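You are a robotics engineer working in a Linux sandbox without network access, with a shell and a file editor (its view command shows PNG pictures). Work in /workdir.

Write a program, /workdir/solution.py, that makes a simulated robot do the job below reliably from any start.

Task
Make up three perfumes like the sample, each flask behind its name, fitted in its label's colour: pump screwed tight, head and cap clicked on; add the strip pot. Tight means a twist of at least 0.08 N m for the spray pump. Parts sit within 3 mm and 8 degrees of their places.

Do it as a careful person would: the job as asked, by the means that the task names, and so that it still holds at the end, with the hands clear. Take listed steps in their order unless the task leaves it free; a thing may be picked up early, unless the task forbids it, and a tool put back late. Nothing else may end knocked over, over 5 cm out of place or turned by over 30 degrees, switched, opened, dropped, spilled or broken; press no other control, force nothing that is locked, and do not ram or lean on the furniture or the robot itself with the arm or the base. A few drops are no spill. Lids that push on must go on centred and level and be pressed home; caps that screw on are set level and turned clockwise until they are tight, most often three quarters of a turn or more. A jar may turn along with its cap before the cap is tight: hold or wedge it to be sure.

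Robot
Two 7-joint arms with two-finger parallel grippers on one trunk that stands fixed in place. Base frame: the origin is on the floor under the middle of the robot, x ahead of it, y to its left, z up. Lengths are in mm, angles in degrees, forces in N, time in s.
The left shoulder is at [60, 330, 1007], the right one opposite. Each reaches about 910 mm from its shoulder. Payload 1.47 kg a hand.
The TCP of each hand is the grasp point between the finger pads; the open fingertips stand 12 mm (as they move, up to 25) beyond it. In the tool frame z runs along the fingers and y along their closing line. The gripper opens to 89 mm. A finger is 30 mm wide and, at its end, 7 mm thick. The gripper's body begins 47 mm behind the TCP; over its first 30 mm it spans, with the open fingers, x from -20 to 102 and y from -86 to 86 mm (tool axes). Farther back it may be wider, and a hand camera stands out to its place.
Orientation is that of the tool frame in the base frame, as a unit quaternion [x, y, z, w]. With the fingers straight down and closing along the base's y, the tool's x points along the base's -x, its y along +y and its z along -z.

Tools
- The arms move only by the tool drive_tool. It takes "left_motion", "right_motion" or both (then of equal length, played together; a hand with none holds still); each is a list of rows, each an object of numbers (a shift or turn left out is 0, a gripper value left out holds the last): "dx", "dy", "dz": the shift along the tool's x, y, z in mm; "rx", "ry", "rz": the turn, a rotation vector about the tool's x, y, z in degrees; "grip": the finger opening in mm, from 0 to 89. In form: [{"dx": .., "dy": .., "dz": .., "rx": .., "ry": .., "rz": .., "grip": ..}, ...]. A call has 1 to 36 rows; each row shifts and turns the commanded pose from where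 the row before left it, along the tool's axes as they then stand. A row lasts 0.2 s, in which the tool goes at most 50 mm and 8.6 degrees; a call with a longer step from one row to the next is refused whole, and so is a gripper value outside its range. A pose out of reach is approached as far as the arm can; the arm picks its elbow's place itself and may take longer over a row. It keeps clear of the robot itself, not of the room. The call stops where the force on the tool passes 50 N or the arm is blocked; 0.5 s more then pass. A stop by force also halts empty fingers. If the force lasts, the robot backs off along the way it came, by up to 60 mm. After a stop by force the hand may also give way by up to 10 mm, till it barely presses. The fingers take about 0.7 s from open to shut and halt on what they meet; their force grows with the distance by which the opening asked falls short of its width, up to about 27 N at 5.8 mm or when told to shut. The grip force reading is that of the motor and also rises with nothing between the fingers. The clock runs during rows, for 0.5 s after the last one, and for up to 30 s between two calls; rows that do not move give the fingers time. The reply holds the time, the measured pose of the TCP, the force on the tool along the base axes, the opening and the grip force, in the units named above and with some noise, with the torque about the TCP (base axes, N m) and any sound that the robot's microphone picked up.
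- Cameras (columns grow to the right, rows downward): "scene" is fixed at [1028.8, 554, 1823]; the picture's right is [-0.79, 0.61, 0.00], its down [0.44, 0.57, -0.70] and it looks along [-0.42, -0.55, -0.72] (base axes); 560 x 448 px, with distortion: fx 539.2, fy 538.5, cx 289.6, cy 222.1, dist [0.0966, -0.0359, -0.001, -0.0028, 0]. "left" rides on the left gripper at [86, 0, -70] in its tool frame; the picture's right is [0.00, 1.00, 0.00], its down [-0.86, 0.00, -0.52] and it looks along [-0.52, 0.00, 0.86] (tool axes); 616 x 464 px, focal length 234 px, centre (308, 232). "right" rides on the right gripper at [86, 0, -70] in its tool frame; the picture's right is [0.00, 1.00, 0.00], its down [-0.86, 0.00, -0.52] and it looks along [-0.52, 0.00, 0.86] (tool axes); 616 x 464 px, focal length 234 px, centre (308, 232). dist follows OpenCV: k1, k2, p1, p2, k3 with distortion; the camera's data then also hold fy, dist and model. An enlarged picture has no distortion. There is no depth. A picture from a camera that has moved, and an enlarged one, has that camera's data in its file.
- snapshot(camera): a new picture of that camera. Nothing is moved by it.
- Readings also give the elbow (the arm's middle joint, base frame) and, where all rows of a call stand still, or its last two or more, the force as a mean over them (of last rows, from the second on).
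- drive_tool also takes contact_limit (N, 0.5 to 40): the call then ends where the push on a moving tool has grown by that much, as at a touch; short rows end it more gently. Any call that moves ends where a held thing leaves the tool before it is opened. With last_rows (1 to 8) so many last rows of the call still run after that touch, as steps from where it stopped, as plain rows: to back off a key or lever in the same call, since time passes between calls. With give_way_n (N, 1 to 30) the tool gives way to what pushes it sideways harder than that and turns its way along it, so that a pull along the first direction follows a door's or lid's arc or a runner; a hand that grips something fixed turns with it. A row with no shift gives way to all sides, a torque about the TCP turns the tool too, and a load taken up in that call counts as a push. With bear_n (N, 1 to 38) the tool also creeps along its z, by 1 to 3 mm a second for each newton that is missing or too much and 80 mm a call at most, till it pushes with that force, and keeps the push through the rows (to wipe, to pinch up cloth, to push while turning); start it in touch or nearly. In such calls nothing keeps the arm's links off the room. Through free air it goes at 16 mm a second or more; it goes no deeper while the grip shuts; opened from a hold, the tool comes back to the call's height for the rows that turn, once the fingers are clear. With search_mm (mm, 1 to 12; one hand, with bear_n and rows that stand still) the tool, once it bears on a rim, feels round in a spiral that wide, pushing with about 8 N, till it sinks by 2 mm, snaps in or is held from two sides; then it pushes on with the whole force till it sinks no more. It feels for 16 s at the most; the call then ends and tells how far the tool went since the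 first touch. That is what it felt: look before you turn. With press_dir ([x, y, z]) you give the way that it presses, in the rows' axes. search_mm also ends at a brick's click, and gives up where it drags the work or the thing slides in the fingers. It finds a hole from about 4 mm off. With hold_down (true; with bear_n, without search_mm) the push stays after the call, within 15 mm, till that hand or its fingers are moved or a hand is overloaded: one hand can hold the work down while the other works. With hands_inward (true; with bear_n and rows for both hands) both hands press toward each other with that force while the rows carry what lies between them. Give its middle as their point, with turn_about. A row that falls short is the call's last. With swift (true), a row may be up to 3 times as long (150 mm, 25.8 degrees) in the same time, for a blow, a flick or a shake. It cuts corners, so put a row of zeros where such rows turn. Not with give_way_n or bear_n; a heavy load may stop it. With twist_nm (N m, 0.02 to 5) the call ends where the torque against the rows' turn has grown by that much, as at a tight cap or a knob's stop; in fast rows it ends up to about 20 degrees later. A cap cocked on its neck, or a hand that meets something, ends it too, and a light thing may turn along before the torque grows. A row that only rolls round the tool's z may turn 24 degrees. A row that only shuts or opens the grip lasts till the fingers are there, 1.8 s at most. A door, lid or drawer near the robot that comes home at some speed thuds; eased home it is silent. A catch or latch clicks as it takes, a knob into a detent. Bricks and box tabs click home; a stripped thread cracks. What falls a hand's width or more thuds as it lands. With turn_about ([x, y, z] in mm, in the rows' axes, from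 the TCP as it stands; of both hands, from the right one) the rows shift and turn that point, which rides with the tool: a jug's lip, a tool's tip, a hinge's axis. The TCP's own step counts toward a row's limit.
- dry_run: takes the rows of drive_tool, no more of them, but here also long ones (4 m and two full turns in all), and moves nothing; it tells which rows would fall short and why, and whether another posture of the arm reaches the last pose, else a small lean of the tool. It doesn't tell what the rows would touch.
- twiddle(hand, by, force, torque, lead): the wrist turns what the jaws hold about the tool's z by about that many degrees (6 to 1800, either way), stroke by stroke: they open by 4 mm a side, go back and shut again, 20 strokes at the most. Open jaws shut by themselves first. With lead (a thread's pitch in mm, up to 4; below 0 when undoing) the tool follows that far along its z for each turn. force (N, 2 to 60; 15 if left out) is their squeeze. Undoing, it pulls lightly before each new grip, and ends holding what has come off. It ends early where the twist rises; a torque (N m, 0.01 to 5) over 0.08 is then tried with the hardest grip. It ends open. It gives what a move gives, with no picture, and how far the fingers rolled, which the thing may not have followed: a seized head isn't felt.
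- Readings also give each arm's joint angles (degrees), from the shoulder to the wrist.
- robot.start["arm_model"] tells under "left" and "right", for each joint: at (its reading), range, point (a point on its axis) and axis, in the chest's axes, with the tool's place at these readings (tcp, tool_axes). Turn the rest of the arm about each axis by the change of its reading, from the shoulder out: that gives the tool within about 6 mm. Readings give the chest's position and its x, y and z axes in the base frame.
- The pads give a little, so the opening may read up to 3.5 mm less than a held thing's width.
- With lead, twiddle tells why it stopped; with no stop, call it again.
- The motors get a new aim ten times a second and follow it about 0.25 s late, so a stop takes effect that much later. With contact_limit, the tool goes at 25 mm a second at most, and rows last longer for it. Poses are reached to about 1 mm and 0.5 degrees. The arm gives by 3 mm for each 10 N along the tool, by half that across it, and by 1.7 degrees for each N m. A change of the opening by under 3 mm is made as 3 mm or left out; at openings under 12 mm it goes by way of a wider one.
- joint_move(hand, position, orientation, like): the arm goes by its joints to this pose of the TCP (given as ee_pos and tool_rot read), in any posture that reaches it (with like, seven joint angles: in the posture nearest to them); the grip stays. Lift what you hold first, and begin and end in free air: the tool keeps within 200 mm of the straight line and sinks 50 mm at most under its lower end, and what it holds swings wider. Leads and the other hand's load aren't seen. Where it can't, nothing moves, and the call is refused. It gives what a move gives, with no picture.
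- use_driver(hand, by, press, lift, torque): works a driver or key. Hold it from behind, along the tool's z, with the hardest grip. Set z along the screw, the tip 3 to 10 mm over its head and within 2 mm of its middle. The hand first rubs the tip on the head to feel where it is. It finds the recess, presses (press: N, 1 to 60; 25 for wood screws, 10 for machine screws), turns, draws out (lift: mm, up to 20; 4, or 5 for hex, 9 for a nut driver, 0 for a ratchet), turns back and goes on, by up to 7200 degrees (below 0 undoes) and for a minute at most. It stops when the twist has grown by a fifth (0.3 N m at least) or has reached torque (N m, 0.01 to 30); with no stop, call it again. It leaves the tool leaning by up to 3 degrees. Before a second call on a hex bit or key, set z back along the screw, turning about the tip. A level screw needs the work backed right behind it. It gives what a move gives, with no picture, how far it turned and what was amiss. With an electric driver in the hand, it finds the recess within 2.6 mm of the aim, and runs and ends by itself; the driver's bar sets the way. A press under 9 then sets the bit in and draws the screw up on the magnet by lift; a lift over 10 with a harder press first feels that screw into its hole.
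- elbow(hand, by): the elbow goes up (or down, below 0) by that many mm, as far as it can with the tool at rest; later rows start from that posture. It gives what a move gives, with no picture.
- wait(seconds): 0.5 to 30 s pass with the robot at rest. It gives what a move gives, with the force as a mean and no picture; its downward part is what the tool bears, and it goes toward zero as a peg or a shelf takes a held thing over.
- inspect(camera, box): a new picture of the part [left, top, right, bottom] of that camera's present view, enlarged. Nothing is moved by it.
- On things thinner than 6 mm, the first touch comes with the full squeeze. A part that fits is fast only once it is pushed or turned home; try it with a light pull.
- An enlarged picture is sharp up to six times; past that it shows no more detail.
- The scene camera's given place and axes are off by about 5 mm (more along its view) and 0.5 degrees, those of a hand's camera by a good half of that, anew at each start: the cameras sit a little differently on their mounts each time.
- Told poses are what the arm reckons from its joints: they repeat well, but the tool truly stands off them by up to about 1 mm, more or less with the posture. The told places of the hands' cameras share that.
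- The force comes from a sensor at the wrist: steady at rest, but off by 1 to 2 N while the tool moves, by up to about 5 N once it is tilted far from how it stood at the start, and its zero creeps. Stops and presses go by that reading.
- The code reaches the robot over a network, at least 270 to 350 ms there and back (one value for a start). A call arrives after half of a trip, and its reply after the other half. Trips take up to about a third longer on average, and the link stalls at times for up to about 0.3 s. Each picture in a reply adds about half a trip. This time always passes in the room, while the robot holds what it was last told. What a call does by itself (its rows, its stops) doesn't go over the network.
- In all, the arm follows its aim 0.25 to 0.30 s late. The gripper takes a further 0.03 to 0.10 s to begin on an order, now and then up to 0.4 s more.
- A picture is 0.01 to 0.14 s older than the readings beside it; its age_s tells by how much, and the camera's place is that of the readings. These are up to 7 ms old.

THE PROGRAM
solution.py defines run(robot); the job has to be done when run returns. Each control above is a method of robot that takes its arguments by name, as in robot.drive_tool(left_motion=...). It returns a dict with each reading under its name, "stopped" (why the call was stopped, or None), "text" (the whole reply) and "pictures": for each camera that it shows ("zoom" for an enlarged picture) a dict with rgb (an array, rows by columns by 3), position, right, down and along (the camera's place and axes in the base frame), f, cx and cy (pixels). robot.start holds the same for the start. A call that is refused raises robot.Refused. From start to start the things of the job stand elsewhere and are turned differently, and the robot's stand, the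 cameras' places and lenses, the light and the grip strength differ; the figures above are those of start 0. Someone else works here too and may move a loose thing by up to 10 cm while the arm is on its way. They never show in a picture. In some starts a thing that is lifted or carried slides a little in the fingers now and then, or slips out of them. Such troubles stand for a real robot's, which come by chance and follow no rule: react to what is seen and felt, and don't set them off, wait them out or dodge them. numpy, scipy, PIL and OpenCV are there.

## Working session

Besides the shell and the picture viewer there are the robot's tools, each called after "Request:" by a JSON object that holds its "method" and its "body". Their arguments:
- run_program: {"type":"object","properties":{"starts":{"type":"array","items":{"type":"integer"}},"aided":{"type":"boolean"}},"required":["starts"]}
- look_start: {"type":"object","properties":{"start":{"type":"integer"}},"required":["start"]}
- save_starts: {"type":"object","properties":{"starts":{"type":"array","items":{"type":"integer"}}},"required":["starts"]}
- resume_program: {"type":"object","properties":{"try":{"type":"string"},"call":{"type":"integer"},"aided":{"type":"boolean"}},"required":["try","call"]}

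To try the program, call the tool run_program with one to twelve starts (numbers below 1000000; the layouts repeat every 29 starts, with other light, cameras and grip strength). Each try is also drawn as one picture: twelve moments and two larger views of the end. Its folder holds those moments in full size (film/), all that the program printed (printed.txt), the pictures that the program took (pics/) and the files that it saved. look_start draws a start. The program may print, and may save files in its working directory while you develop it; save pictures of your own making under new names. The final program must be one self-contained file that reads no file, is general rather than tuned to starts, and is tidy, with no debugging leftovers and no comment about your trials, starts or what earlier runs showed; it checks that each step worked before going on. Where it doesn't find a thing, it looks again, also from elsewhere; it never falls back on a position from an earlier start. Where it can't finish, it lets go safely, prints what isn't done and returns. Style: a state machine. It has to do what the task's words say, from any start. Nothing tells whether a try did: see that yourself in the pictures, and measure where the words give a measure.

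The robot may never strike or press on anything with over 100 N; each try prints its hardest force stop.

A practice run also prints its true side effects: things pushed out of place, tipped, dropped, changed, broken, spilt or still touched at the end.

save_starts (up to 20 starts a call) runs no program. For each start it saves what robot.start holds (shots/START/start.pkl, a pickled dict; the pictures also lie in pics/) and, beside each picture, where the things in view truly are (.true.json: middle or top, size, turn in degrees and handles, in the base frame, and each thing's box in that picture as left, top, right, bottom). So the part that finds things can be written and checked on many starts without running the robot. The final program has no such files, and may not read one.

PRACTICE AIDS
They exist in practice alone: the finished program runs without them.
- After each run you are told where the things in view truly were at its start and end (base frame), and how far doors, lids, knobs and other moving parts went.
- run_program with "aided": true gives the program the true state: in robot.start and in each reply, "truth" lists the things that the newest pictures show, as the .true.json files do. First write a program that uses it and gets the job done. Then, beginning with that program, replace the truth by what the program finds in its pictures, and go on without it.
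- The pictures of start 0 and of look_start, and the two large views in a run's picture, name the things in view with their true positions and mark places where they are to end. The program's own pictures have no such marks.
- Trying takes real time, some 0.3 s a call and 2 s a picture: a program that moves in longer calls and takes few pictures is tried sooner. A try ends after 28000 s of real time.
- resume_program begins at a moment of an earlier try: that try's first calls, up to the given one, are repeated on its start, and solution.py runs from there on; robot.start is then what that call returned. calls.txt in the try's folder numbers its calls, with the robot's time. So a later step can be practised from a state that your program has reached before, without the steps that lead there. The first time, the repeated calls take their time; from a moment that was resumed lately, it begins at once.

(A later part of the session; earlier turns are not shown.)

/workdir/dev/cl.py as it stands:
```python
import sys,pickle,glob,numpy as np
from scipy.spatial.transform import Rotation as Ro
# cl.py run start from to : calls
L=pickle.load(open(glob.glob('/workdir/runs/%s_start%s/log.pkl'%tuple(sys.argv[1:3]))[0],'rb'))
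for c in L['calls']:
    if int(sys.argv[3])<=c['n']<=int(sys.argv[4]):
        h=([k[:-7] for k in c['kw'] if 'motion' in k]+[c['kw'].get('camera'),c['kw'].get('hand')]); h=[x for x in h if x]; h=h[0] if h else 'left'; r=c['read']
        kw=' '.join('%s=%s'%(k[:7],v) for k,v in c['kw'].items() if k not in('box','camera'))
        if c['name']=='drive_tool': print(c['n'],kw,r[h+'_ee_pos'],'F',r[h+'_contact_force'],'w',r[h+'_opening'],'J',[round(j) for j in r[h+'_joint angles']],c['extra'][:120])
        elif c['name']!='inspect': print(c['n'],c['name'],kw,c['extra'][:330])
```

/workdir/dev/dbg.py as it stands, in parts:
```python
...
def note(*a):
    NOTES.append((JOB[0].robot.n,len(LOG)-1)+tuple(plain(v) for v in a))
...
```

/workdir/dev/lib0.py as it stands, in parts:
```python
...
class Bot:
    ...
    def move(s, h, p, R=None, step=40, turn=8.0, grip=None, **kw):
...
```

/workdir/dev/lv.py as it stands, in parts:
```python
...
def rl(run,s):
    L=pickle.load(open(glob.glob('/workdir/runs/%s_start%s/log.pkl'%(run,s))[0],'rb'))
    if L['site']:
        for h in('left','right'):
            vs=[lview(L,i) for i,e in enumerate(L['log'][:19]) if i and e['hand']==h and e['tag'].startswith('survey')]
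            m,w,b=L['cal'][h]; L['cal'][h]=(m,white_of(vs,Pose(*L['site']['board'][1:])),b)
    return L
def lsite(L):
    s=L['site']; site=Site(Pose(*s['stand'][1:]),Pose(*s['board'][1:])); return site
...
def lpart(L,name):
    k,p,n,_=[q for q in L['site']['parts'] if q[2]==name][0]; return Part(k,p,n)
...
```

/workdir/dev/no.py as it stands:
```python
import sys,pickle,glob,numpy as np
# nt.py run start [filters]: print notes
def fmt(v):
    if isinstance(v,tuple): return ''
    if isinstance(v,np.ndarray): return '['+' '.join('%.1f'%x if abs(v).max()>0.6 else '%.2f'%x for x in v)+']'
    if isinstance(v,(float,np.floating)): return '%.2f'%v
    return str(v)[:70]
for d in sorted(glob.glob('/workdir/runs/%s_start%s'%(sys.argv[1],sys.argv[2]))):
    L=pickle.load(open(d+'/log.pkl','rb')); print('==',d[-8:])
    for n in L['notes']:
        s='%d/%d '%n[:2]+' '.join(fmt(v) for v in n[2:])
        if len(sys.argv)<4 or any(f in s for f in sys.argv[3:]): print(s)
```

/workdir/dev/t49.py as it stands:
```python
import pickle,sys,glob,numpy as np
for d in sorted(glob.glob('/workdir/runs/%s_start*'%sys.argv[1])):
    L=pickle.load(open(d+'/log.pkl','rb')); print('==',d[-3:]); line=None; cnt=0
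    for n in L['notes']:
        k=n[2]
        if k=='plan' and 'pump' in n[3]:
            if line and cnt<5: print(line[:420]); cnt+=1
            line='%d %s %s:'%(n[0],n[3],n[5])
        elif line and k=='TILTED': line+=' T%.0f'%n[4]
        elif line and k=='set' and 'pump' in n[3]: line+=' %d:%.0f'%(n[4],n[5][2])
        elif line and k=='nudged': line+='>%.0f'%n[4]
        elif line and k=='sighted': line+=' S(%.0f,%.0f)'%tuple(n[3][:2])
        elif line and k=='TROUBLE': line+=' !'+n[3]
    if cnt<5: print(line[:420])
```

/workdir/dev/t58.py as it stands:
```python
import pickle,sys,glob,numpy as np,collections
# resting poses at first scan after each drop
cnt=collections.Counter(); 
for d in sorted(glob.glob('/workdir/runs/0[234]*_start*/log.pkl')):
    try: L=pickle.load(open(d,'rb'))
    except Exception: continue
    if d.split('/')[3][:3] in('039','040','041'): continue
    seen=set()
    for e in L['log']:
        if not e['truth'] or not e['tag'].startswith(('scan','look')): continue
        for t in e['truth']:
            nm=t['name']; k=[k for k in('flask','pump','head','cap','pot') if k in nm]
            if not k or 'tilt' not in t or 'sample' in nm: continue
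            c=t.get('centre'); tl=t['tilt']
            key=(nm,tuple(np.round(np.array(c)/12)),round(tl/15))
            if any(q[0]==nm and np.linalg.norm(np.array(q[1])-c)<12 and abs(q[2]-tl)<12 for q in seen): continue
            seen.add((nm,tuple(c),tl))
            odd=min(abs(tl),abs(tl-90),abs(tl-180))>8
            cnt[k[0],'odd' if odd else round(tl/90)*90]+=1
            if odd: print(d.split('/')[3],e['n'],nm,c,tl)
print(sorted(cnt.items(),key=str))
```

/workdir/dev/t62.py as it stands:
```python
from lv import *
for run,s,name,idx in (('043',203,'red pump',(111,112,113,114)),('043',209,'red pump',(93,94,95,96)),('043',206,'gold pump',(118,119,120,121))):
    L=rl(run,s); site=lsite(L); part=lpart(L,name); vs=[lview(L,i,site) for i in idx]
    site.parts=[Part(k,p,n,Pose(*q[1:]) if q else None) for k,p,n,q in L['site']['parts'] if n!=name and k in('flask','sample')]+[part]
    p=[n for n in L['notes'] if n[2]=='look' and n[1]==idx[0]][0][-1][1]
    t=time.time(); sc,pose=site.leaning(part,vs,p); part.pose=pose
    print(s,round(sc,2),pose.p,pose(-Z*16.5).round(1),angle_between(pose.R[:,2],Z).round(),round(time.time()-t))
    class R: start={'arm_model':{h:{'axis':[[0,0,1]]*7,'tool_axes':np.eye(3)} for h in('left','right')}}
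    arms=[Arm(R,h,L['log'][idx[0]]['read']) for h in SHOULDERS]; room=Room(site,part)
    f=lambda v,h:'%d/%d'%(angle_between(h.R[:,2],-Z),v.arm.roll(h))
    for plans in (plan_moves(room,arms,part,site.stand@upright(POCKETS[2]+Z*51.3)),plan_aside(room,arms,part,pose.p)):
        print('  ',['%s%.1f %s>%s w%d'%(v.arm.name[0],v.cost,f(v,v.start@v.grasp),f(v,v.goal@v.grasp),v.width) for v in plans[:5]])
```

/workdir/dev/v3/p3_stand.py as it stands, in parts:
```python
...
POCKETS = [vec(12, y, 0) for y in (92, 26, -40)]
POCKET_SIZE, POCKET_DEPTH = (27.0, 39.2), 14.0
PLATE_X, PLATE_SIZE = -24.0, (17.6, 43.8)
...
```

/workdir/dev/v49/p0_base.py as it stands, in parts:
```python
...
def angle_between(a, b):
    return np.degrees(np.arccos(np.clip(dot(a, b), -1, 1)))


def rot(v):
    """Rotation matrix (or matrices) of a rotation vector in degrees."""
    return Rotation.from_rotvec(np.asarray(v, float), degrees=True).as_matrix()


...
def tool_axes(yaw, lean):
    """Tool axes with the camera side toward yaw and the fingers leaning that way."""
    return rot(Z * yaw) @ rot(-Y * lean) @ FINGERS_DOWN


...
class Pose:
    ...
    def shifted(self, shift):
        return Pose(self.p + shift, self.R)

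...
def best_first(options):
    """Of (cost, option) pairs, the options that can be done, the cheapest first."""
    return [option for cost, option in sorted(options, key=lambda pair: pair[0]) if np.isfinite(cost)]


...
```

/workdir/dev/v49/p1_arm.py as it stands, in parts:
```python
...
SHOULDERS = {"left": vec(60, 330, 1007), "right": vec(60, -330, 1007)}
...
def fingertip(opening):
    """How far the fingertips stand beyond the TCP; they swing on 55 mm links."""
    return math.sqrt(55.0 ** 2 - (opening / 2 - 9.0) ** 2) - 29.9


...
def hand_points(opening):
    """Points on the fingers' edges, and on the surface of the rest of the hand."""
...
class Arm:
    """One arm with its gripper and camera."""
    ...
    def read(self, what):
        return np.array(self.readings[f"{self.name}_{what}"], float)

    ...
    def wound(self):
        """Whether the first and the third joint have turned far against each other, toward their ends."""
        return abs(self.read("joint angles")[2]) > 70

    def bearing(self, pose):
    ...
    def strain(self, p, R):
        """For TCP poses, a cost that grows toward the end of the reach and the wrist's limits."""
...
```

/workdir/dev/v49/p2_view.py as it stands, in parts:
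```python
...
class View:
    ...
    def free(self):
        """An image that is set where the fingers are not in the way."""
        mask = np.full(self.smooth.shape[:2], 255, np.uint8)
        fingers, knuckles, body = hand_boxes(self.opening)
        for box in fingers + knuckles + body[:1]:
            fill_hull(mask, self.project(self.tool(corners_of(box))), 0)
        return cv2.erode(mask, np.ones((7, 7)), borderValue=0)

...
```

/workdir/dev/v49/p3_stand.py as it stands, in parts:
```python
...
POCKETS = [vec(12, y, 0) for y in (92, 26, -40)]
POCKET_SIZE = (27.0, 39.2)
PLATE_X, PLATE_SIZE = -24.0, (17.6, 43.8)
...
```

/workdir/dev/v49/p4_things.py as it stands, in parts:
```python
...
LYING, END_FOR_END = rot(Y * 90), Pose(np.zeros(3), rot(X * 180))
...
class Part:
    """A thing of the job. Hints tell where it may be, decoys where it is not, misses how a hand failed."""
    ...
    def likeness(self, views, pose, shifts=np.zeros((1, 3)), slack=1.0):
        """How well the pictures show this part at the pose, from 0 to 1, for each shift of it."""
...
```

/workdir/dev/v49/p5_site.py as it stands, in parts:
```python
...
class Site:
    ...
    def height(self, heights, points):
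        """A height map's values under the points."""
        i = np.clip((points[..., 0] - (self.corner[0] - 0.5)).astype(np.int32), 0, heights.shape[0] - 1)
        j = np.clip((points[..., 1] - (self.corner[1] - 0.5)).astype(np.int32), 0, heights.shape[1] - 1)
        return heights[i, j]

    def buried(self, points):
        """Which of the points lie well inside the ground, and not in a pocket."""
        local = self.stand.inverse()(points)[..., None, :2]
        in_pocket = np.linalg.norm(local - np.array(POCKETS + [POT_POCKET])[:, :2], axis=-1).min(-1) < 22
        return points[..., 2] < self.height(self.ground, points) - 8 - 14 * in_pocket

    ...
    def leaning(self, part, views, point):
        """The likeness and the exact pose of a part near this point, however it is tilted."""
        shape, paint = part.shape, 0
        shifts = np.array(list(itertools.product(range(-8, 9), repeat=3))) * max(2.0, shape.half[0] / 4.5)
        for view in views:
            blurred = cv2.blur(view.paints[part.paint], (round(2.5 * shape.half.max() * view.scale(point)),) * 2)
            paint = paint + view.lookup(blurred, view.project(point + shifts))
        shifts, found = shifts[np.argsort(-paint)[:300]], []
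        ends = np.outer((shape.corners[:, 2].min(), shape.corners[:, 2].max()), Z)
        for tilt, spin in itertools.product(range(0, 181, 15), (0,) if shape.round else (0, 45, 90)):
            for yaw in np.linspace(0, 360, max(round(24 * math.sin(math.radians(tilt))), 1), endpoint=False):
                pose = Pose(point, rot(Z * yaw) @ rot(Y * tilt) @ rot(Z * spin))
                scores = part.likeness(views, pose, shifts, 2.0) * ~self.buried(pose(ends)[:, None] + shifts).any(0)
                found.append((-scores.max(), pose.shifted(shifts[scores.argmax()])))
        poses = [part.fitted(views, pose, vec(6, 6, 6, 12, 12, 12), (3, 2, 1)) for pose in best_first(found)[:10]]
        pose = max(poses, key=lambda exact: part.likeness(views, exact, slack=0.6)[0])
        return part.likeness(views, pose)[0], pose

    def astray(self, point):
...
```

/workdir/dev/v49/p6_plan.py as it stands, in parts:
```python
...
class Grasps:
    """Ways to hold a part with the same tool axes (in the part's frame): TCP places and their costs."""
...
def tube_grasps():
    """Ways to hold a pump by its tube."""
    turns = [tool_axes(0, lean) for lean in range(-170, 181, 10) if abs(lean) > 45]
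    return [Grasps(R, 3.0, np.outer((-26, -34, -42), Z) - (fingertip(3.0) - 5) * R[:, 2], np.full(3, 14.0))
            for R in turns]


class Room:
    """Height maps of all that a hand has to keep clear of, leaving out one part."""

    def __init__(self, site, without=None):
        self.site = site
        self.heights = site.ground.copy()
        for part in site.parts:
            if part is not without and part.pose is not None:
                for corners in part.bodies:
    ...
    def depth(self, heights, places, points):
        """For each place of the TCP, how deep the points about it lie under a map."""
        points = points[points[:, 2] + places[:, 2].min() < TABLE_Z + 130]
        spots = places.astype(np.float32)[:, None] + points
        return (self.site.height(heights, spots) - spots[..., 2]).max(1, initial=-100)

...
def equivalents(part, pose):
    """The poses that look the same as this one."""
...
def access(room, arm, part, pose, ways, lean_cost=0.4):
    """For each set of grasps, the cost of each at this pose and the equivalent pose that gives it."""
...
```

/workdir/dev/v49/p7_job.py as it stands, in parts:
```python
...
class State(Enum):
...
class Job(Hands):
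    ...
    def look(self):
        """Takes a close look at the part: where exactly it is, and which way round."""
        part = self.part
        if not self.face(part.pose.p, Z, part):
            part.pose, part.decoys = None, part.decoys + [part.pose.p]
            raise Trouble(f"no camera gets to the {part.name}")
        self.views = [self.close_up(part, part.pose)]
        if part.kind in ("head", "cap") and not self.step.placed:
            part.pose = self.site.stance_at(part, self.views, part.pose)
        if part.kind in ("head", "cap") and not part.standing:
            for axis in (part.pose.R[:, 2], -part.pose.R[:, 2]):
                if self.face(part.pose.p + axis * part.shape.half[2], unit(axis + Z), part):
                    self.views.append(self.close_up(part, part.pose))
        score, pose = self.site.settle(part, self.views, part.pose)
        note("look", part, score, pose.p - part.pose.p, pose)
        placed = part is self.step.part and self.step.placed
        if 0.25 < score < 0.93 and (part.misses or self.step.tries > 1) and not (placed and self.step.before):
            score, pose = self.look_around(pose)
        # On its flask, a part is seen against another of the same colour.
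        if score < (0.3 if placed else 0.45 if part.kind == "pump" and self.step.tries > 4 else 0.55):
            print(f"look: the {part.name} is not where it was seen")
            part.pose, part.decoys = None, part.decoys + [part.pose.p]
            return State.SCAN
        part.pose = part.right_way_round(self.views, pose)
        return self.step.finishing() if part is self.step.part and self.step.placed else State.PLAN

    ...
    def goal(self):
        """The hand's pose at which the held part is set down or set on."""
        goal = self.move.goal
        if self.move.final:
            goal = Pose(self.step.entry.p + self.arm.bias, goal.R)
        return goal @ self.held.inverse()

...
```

```bash
cd /workdir/dev; python3 no.py 044 267 "blue glass" | grep -v -e offers -e scan -e ends| sed -n '14,36p' | cut -c1-110; python3 cl.py 044 267 270 282 | cut -c1-170; python3 no.py 043 205 "blue glass" | grep -v -e offers -e scan -e ends| grep -E "^3[3-6]" | cut -c1-110; python3 lv.py 4 0.55 044:203:117,119 044:267:66,67
```

```text
179/46 set blue glass flask 20 [0.7 0.1 0.1]
258/62 look blue glass flask 0.86 [0.05 0.17 0.01] 
267/65 around blue glass flask 4 0.80 0.80 [552.6 132.7 780.9] 90.35  
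270/65 plan blue glass flask 0 l6.8 40/-88>50/-133 w38
271/66 there blue glass flask 0.83 [-0.1 -0.7 0.0] 1.00 
273/67 there blue glass flask 0.90 [-0.07 -0.56 0.10] 1.00 
274/67 grip blue glass flask 38.00 38.00
278/67 set blue glass flask 50 [0.6 -0.2 10.2]
282/67 set blue glass flask 50 [-0.0 0.7 14.7]
286/67 set blue glass flask 50 [0.2 0.0 13.1]
290/67 set blue glass flask 50 [-0.9 -1.0 8.5]
294/67 set blue glass flask 50 [0.1 1.2 15.3]
298/67 set blue glass flask 50 [0.2 -0.2 13.1]
302/67 set blue glass flask 50 [-0.2 -0.9 14.5]
306/67 set blue glass flask 50 [-0.5 0.4 15.3]
310/67 set blue glass flask 50 [-0.3 -0.3 13.8]
314/67 set blue glass flask 50 [0.3 0.1 15.3]
318/67 set blue glass flask 50 [-0.1 -0.2 15.0]
322/67 set blue glass flask 50 [-0.1 -0.1 15.2]
326/67 set blue glass flask 50 [0.1 0.2 15.3]
330/67 set blue glass flask 50 [-0.9 -0.4 14.0]
331/67 TROUBLE SET the blue glass flask does not go to its place
331/67 PRINT set: the blue glass flask does not go to its place
270 left_mo=23 [553.4, 152.2, 836.6] F [0.3, 0.2, -0.2] w 45.5 J [18, 21, -12, 118, 59, 54, -126] 
272 left_mo=8 contact=5.0 [553.0, 152.6, 800.8] F [0.1, 0.1, -0.3] w 45.5 J [17, 26, -11, 118, 62, 52, -130] 
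274 left_mo=1 [553.0, 152.7, 801.0] F [-0.1, 0.1, -0.2] w 38.0 J [17, 26, -11, 118, 62, 52, -130] 
275 dry_run left_mo=7 every row is in reach
276 left_mo=20 [584.0, -24.9, 850.9] F [0.2, 0.5, -0.7] w 38.0 J [96, 51, -59, 121, 14, -3, -134] 
277 left_mo=1 [583.8, -25.1, 850.6] F [0.0, 0.1, -0.9] w 38.0 J [96, 51, -59, 121, 14, -3, -134] 
278 left_mo=20 contact=4.0 [585.1, -25.4, 832.3] F [0.9, -0.1, -1.3] w 38.0 J [94, 53, -57, 120, 14, -5, -132] stopped in row 10 (left hand): the force on the tool change
279 left_mo=2 [584.1, -24.5, 851.1] F [0.2, 0.5, -0.8] w 38.0 J [96, 50, -59, 121, 13, -3, -133] 
280 dry_run left_mo=2 every row is in reach
281 left_mo=1 [582.7, -24.6, 850.5] F [0.3, 0.4, -1.0] w 38.0 J [96, 51, -59, 122, 14, -4, -133] 
282 left_mo=20 contact=4.0 [583.8, -23.9, 836.8] F [0.9, -0.1, -0.7] w 38.0 J [94, 52, -57, 121, 13, -5, -132] stopped in row 9 (left hand): the force on the tool changed
333/83 around blue glass flask 4 0.83 0.90 [649.9 73.4 787.3] 90.20  
336/83 plan blue glass flask 0 l8.4 40/96>50/-72 w26
337/84 there blue glass flask 0.87 [0.38 0.19 0.01] 1.00 
339/85 there blue glass flask 0.64 [-1.5 3.4 0.1] 0.50 
340/85 grip blue glass flask 26.10 26.00
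345/85 set blue glass flask 50 [-0.3 1.8 14.1]
352/85 set blue glass flask 50 [0.4 0.0 15.5]
359/85 set blue glass flask 50 [-0.4 -0.2 15.8]
366/85 set blue glass flask 50 [-0.0 -0.2 15.6]
```

View /workdir/v/m.png

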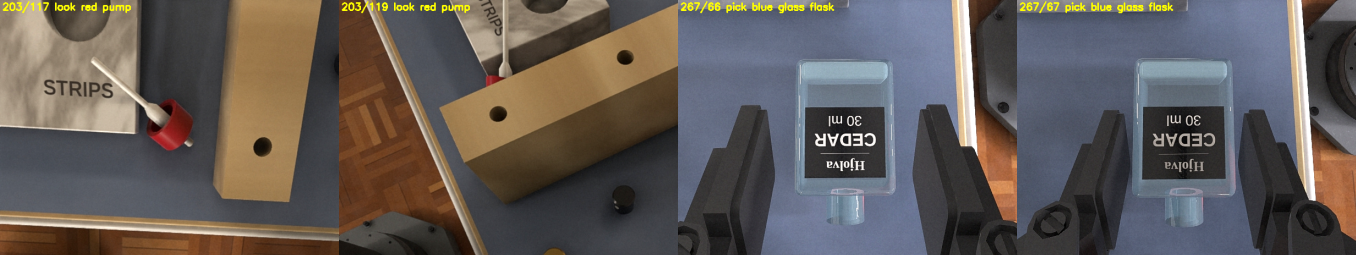

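```bash
cd /workdir/dev; python3 - <<'E'
s=open('p5_site.py').read()
s=s.replace('''    def buried(self, points):
        """Which of the points lie well inside the ground, and not in a pocket."""
''','''    def burial(self, points):
        """How deep the points lie inside the ground, with the stand's pockets left free."""
''')
s=s.replace("return points[..., 2] < self.height(self.ground, points) - 8 - 14 * in_pocket","return self.height(self.ground, points) - POCKET_DEPTH * in_pocket - points[..., 2]")
s=s.replace('''                scores = part.likeness(views, pose, shifts, 2.0) * ~self.buried(pose(ends)[:, None] + shifts).any(0)
''','''                scores = part.likeness(views, pose, shifts, 2.0)
                scores *= self.burial(pose(ends)[:, None] + shifts).max(0) < 8
''')
s=s.replace('''        pose = max(poses, key=lambda exact: part.likeness(views, exact, slack=0.6)[0])
        return part.likeness(views, pose)[0], pose
''','''        pose = best_first([(max(*self.burial(exact(ends)), 2) / 30 - part.likeness(views, exact, slack=0.6)[0], exact)
                           for pose in poses for exact in (pose, pose @ END_FOR_END)])[0]
        return part.likeness(views, pose)[0], pose
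''')
open('p5_site.py','w').write(s)
s=open('p3_stand.py').read()
s=s.replace("POCKET_SIZE = (27.0, 39.2)","POCKET_SIZE, POCKET_DEPTH = (27.0, 39.2), 14.0")
open('p3_stand.py','w').write(s)
E
sed -i "s/^for run,s,name,idx in .*/for run,s,name,idx in [(r,s,n,range(i,i+4)) for r,s,n,i in (('043',203,'red pump',111),('043',209,'red pump',93),('044',203,'red pump',117),('044',205,'strip pot',152),('044',205,'strip pot',165),('044',265,'strip pot',122))]:/" t62.py; python3 t62.py; python3 no.py 044 203 PRINT | tail -4 | cut -c1-100;  python3 cl.py 044 203 600 640 | grep dry | cut -c1-260 | grep -v "every row" | head -5
```

```text
203 0.77 [ 657.56 -256.64  788.44] [ 662.6 -270.9  795.1] 114.0 4
   []
   ['r14.3 23/-83>0/-65 w3', 'r14.3 23/-83>0/-36 w3', 'r14.3 23/-83>0/-7 w3', 'r14.3 23/-83>0/21 w3', 'r14.3 23/-83>0/50 w3']
209 0.96 [596.08 114.24 780.77] [589.1 124.9 791.2] 129.0 4
   ['l12.8 19/-30>19/54 w21', 'l12.8 19/-30>19/65 w21', 'l12.8 19/-30>19/-70 w21', 'l12.9 19/-30>19/86 w21', 'l13.0 19/-30>19/-47 w21']
   ['l4.6 19/-30>19/64 w21', 'l4.6 19/-30>19/-68 w21', 'l4.6 19/-30>19/54 w21', 'l4.6 19/-30>19/-45 w21', 'l4.6 19/-30>19/65 w21']
203 0.73 [ 603.86 -297.35  779.8 ] [ 612.4 -285.3  787.1] 116.0 4
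   []
   []
205 0.56 [ 681.12 -248.75  807.19] [ 681.2 -241.   792.6] 28.0 3
   ['r1.4 2/81>29/91 w30', 'r1.5 2/-98>29/52 w30', 'r2.0 12/77>39/88 w30', 'r2.0 17/-89>9/-17 w30', 'r2.0 7/-94>20/-19 w30']
   ['r1.4 2/81>29/-60 w30', 'r1.4 2/81>29/65 w30', 'r1.5 2/81>29/109 w30', 'r1.5 2/-98>29/-70 w30', 'r1.5 2/-98>29/-42 w30']
205 0.54 [ 676.21 -248.03  808.14] [ 676.2 -240.8  793.3] 26.0 3
   ['r1.7 4/83>29/91 w30', 'r1.7 4/-96>29/52 w30', 'r2.2 15/-87>9/-17 w30', 'r2.2 14/79>39/88 w30', 'r2.2 5/-92>20/-19 w30']
   ['r1.7 4/83>29/-60 w30', 'r1.7 4/83>29/65 w30', 'r1.7 4/83>29/109 w30', 'r1.7 4/-96>29/-70 w30', 'r1.7 4/-96>29/-42 w30']
265 0.88 [ 621.57 -201.17  806.58] [ 621.5 -192.1  792.8] 33.0 3
   ['r2.8 23/-88>10/-26 w30', 'r3.0 23/91>10/-21 w30', 'r3.1 33/-83>0/-24 w30', 'r3.2 3/82>29/-85 w30', 'r3.2 3/-97>30/63 w30']
   ['r2.8 23/-88>9/-66 w30', 'r2.8 23/-88>9/-67 w30', 'r2.8 23/-88>9/14 w30', 'r3.0 23/91>9/-54 w30', 'r3.0 23/91>9/-58 w30']
690/150 PRINT plan: there is no way to take the red pump now
706/154 PRINT plan: there is no way to take the red pump now
723/158 PRINT plan: there is no way to take the red pump now
884/175 PRINT carry: injected
```

```bash
cd /workdir/dev; cat > t63.py <<'E'
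from lv import *
L=rl('044',203); site=lsite(L); name='red pump'; part=lpart(L,name)
site.parts=[Part(k,p,n,Pose(*q[1:]) if q else None) for k,p,n,q in L['site']['parts'] if n!=name and k in('flask','sample')]+[part]
part.pose=Pose(*[n for n in L['notes'] if n[2]=='around' and n[3]==name][1][-1][1:])
class R: start={'arm_model':{h:{'axis':[[0,0,1]]*7,'tool_axes':np.eye(3)} for h in('left','right')}}
arms=[Arm(R,h,L['log'][100]['read']) for h in SHOULDERS]; room=Room(site,part)
ways=tube_grasps()
for g,(c,ps) in zip(ways,access(room,arms[1],part,part.pose,ways)):
    best=min(equivalents(part,part.pose),key=lambda p:(p.R@g.R)[2,2]); h=best@Pose(g.places[2],g.R)
    f,r=(p@h.R.T for p in hand_points(11))
    if angle_between(h.R[:,2],-Z)<30: print(c,angle_between(h.R[:,2],-Z).round(),h.p,room.depth(room.tight,h.p[None],f),room.depth(room.tight,h.p[None],r),arms[1].strain(h.p,h.R))
E
python3 t63.py
```

```text
[inf inf inf] 23.0 [ 630.31 -260.92  817.19] [3.27] [-6.56] 0.0
[inf inf inf] 13.0 [ 628.41 -263.56  818.24] [0.98] [-18.27] 0.0
[ inf  inf 0.31] 3.0 [ 626.44 -266.31  818.7 ] [-1.57] [-32.06] 0.0
[ inf  inf 0.67] 7.0 [ 624.45 -269.08  818.57] [-0.44] [-44.03] 0.0
[inf inf inf] 17.0 [ 622.51 -271.79  817.85] [2.01] [-35.78] 0.0
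[inf inf inf] 27.0 [ 620.67 -274.36  816.57] [4.15] [-18.67] 0.0
[inf inf inf] 27.0 [ 620.67 -274.36  816.57] [4.15] [-18.67] 0.00015327132310027626
[inf inf inf] 17.0 [ 622.51 -271.79  817.85] [2.01] [-35.48] 0.22848870454447015
[ inf  inf 1.45] 7.0 [ 624.45 -269.08  818.57] [-0.44] [-44.03] 0.7338114063229313
[ inf  inf 1.52] 3.0 [ 626.44 -266.31  818.7 ] [-1.57] [-45.49] 1.233528902419522
[inf inf inf] 13.0 [ 628.41 -263.56  818.24] [0.98] [-37.71] 1.6099629705788963
[inf inf inf] 23.0 [ 630.31 -260.92  817.19] [3.27] [-27.03] 1.847400636714265
```

```bash
cd /workdir/dev; python3 - <<'E'
s=open('p6_plan.py').read()
a=s.index("    turns = [tool_axes(0, lean) for lean in range(-170"); b=s.index("class Room:")
s=s[:a]+'''    heights, depths = np.array(list(itertools.product((-26, -33, -40, -46), (2, 5)))).T
    turns = [tool_axes(0, lean) for lean in range(-170, 181, 10) if abs(lean) > 45]
    return [Grasps(R, 3.0, np.outer(heights, Z) - np.outer(fingertip(3.0) - depths, R[:, 2]), 19.0 - depths)
            for R in turns]


'''+s[b:]
open('p6_plan.py','w').write(s)
s=open('p7_job.py').read()
s=s.replace('''0.45 if part.kind == "pump" and self.step.tries > 4 else 0.55''','''0.5 if self.step.tries > 2 else 0.55''')
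open('p7_job.py','w').write(s)
E
python3 t62.py | sed -n 7,9p; grep -n "def look(" -A48 p7_job.py
```

```text
203 0.73 [ 603.86 -297.35  779.8 ] [ 612.4 -285.3  787.1] 116.0 4
   []
   ['r17.3 16/54>9/-90 w3', 'r17.3 16/54>9/-61 w3', 'r17.3 16/54>9/-33 w3', 'r17.3 16/54>9/-6 w3', 'r17.3 16/54>9/19 w3']
344:    def look(self):
345-        """Takes a close look at the part: where exactly it is, and which way round."""
346-        part = self.part
347-        if not self.face(part.pose.p, Z, part):
348-            part.pose, part.decoys = None, part.decoys + [part.pose.p]
349-            raise Trouble(f"no camera gets to the {part.name}")
350-        self.views = [self.close_up(part, part.pose)]
351-        if part.kind in ("head", "cap") and not self.step.placed:
352-            part.pose = self.site.stance_at(part, self.views, part.pose)
353-        if part.kind in ("head", "cap") and not part.standing:
354-            for axis in (part.pose.R[:, 2], -part.pose.R[:, 2]):
355-                if self.face(part.pose.p + axis * part.shape.half[2], unit(axis + Z), part):
356-                    self.views.append(self.close_up(part, part.pose))
357-        score, pose = self.site.settle(part, self.views, part.pose)
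358-        note("look", part, score, pose.p - part.pose.p, pose)
359-        placed = part is self.step.part and self.step.placed
360-        if 0.25 < score < 0.93 and (part.misses or self.step.tries > 1) and not (placed and self.step.before):
361-            score, pose = self.look_around(pose)
362-        # On its flask, a part is seen against another of the same colour.
363-        if score < (0.3 if placed else 0.5 if self.step.tries > 2 else 0.55):
364-            print(f"look: the {part.name} is not where it was seen")
365-            part.pose, part.decoys = None, part.decoys + [part.pose.p]
366-            return State.SCAN
367-        part.pose = part.right_way_round(self.views, pose)
368-        return self.step.finishing() if part is self.step.part and self.step.placed else State.PLAN
369-
370-    def look_around(self, pose):
371-        """The part's likeness and pose as seen from several sides: after a fall it may lean on something."""
372-        part = self.part
373-        for side in (Y, -Y, -X):
374-            if len(self.views) < 4 and self.face(pose.p, unit(side + Z), part):
375-                self.views.append(self.close_up(part, pose))
376-        resting, leaning = self.site.settle(part, self.views, pose), self.site.leaning(part, self.views, pose.p)
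377-        note("around", part, len(self.views), resting[0], leaning[0], leaning[1].p, angle_between(leaning[1].R[:, 2], Z), resting[1], leaning[1])
378-        return leaning if leaning[0] > resting[0] + 0.04 else resting
379-
380-    # -- moving a part
381-
382-    def plan(self):
383-        """Chooses the arm and the grasp; where there is none, this part or one in its way is moved aside."""
384-        part, step = self.part, self.step
385-        room, plans = Room(self.site, part), []
386-        if part is step.part:
387-            plans += plan_moves(room, self.arms, part, step.seat if step.clicks else step.entry)[:12]
388-        if part is not step.part or step.tries > 2:
389-            plans += plan_aside(room, self.arms, part, step.part.pose.p)[:8]
390-        for plan in plans:
391-            self.use(plan.arm)
392-            pick, put = plan.start @ plan.grasp, plan.goal @ plan.grasp
```

```bash
cd /workdir/dev; sed -e "s/            if odd: print/            if k[0]=='flask' and tl>150: print/" t58.py > /tmp/t.py; python3 /tmp/t.py | head -12 | cut -c1-100; python3 no.py 044 206 "strip pot" | grep -v -e offers -e scan | cut -c1-120 | head -24;  python3 cl.py 044 206 894 897 | cut -c1-420; python3 cl.py 044 209 220 224 | cut -c1-330
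```

```text
021_start12 748 flask cap [738.0, 272.0, 786.0] 180
021_start12 1000 flask cap [691.0, 191.0, 786.0] 180
021_start12 1144 flask cap [611.0, 200.0, 786.0] 180
021_start12 1336 flask cap [611.0, -262.0, 786.0] 180
022_start16 509 flask cap [641.0, 60.0, 786.0] 180
022_start16 596 flask cap [601.0, -360.0, 786.0] 180
022_start16 779 flask cap [571.0, -372.0, 786.0] 180
035_start32 101 flask cap [-14.0, 723.0, 18.0] 180
[(('cap', 0), 244), (('flask', 'odd'), 7), (('flask', 0), 1237), (('flask', 180), 8), (('flask', 90)
== start206
762/121 look strip pot 0.93 [0.05 0.12 0.01] 
765/121 plan strip pot 0 r4.2 40/-55>39/68 w30
766/122 there strip pot 0.92 [0.45 -0.02 0.01] 1.00 
768/123 there strip pot 0.91 [0.02 -0.02 0.00] 0.95 
769/123 grip strip pot 29.60 30.00
773/123 INJECTED strip pot 0 0 [656.0 -137.0 827.0]
806/132 look strip pot 0.29 [-3.7 3.6 -0.0] 
815/135 around strip pot 4 0.23 0.17 [900.8 -27.5 784.9] 44.35  
815/135 PRINT look: the strip pot is not where it was seen
846/144 look strip pot 0.61 [-3.4 0.5 -0.0] 
855/147 around strip pot 4 0.31 0.75 [647.0 -151.9 807.8] 147.08  
861/147 plan strip pot 0 l10.1 27/-49>29/-81 w30 REST
862/148 there strip pot 0.77 [0.05 0.56 0.04] 1.00 
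864/149 there strip pot 0.72 [0.15 0.57 0.03] 1.00 
865/149 grip strip pot 29.60 30.00
869/149 set strip pot 30 [0.6 1.3 0.0]
874/150 look strip pot 0.75 [0.7 2.7 0.0] 
885/153 around strip pot 4 0.65 0.86 [601.4 396.4 774.9] 89.68  
890/153 plan strip pot 0 l4.2 39/101>50/-114 w30
891/154 there strip pot 0.90 [0.09 -0.16 0.08] 1.00 
893/155 there strip pot 0.85 [0.26 0.08 0.06] 1.00 
894/155 grip strip pot 29.60 30.00
896/155 TROUBLE CARRY there is no way for the strip pot
894 left_mo=1 [600.8, 374.6, 790.4] F [-0.5, -0.7, 0.1] w 29.6 J [147, -48, -127, 103, -76, 83, 142] 
895 dry_run left_mo=12 left hand would fall short: row 10, 11, 12 (row 10: joint 1 at its end (1 is at the shoulder); short by 18.0 mm and 8.0 degrees; another posture of the arm reaches the last pose)
896 dry_run left_mo=13 left hand would fall short: row 12, 13 (row 12: joint 1 at its end (1 is at the shoulder); short by 45.0 mm and 24.0 degrees; another posture of the arm reaches the last pose)
897 left_mo=3 [600.7, 375.1, 829.7] F [-0.3, -0.3, -0.5] w 29.6 J [145, -44, -124, 103, -74, 85, 139] 
220 right_m=1 [544.5, -289.7, 806.3] F [1.0, -1.3, 2.3] w 13.9 J [112, -43, -109, 127, -48, 41, -30] 
221 dry_run right_m=4 right hand would fall short: row 3, 4 (row 3: joint 1 at its end (1 is at the shoulder); short by 14.0 mm and 0.0 degrees; another posture of the arm reaches the last pose)
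222 dry_run right_m=6 every row is in reach
223 right_m=22 [580.8, 111.0, 875.3] F [0.4, 0.3, -0.5] w 13.9 J [175, -76, -92, 76, -79, 80, 13] 
224 right_m=1 [580.8, 111.0, 875.3] F [0.9, -0.3, -0.1] w 13.9 J [175, -76, -92, 76, -79, 80, 13] 
```

```bash
cd /workdir/dev; python3 cl.py 044 206 870 891 | grep -v dry_run | sed 's/F \[[^]]*\]//' | cut -c1-130; python3 cl.py 044 209 200 218 | grep -v dry_run | sed 's/F \[[^]]*\]//'| cut -c1-130; python3 no.py 044 209 plan TROUBLE INJ | sed -n '4,12p' | cut -c1-100
```

```text
870 left_mo=1 [601.4, 370.8, 793.1]  w 38.3 J [32, 34, -30, 110, -20, 45, -69] 
871 left_mo=3 [601.3, 370.1, 832.8]  w 38.3 J [33, 29, -30, 109, -20, 50, -71] 
873 left_mo=10 [566.6, 438.9, 903.0]  w 38.3 J [6, 10, -25, 119, 31, 50, -92] 
876 left_mo=12 [532.2, 503.1, 862.5]  w 38.3 J [19, 18, -42, 118, 16, 50, 6] 
879 left_mo=11 [592.8, 217.5, 824.3]  w 38.3 J [73, 42, -54, 113, -10, 42, 101] 
882 left_mo=17 [339.4, 469.9, 1079.5]  w 38.3 J [67, -72, -43, 122, -46, 114, 27] 
884 right_m=32 [429.5, 362.3, 809.9]  w 87.6 J [60, 59, 12, 68, -80, 40, 100] 
887 right_m=32 [339.5, -471.7, 1080.1]  w 87.9 J [18, -39, -31, 127, -18, 89, -6] 
890 left_mo=19 [601.3, 375.2, 832.5]  w 38.3 J [146, -44, -125, 103, -73, 85, 138] 
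201 left_mo=5 [546.1, 285.2, 962.5]  w 88.3 J [4, -12, 2, 144, -8, 18, 12] 
204 left_mo=4 [455.6, 215.5, 962.2]  w 88.3 J [6, -29, 13, 156, -10, 23, 27] 
207 left_mo=6 [642.9, 201.1, 961.7]  w 88.3 J [-2, 8, 15, 120, -23, 24, 32] 
210 left_mo=14 [339.9, 469.8, 1079.3]  w 88.3 J [-12, -33, -10, 128, -6, 85, -20] 
212 right_m=12 [477.7, -281.0, 918.8]  w 88.0 J [72, -27, -63, 140, -34, 48, 25] 
216 right_m=10 [544.5, -289.2, 849.5]  w 25.6 J [106, -41, -100, 126, -43, 47, -32] 
218 right_m=11 contact=5.0 [544.1, -289.4, 804.9]  w 25.6 J [112, -43, -109, 127, -48, 41, -30] 
117/30 plan blue glass flask 0 l0.2 10/-3>10/35 w38
134/34 plan yellow glass flask 0 l0.2 0/33>0/27 w38
151/38 plan pink glass flask 0 l0.4 9/-50>10/-55 w26
172/42 plan gold pump 0 r3.5 0/35>0/85 w21
180/44 INJECTED gold pump 0 0 [658.0 -149.0 903.0]
216/53 plan black pump 0 r18.9 12/63>12/20 w17 REST
223/55 TROUBLE CARRY the right hand fell short of its goal
280/67 plan gold pump 0 r18.0 24/-22>12/97 w17 REST
297/70 plan red pump 0 r15.4 12/79>12/20 w17 REST
```

```bash
cd /workdir/dev; python3 - <<'E'
s=open('p1_arm.py').read()
s=s.replace('''        """Whether the first and the third joint have turned far against each other, toward their ends."""
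        return abs(self.read("joint angles")[2]) > 70
''','''        """Whether the shoulder's joints have turned far against each other, toward their ends."""
        joints = self.read("joint angles")
        return abs(joints[2]) > 60 or joints[1] < -55
''')
open('p1_arm.py','w').write(s)
E
cat > aside.py <<'E'

def inject(job):
    # aims each pump a little aside, so that it comes to rest on the neck's rim
    import random
    rng=random.Random(int(abs(job.readings['left_ee_pos'][0]*10+job.readings['right_ee_pos'][1]*1000))); f=job.carry
    def carry():
        if job.part.kind=='pump' and job.move.final:
            g=job.goal(); d=rot(Z*rng.uniform(0,360))@X*rng.uniform(1.0,1.9)-Z*rng.choice([0,0,3.5])
            job.held=job.held.shifted(d@g.R); note('TILTED','',d[2])
        return f()
    job.carry=carry
    g=job.choose
    def choose():
        s=g()
        return State.FINISH if job.step.rank>1 else s
    job.choose=choose
E
./build.sh dbg.py aside.py; sed -i "s/        elif line and k=='sighted'/        elif line and k=='weighed': line+=' W%.1f'%n[3]\n&/" t49.py
```

```text
(no output)
```

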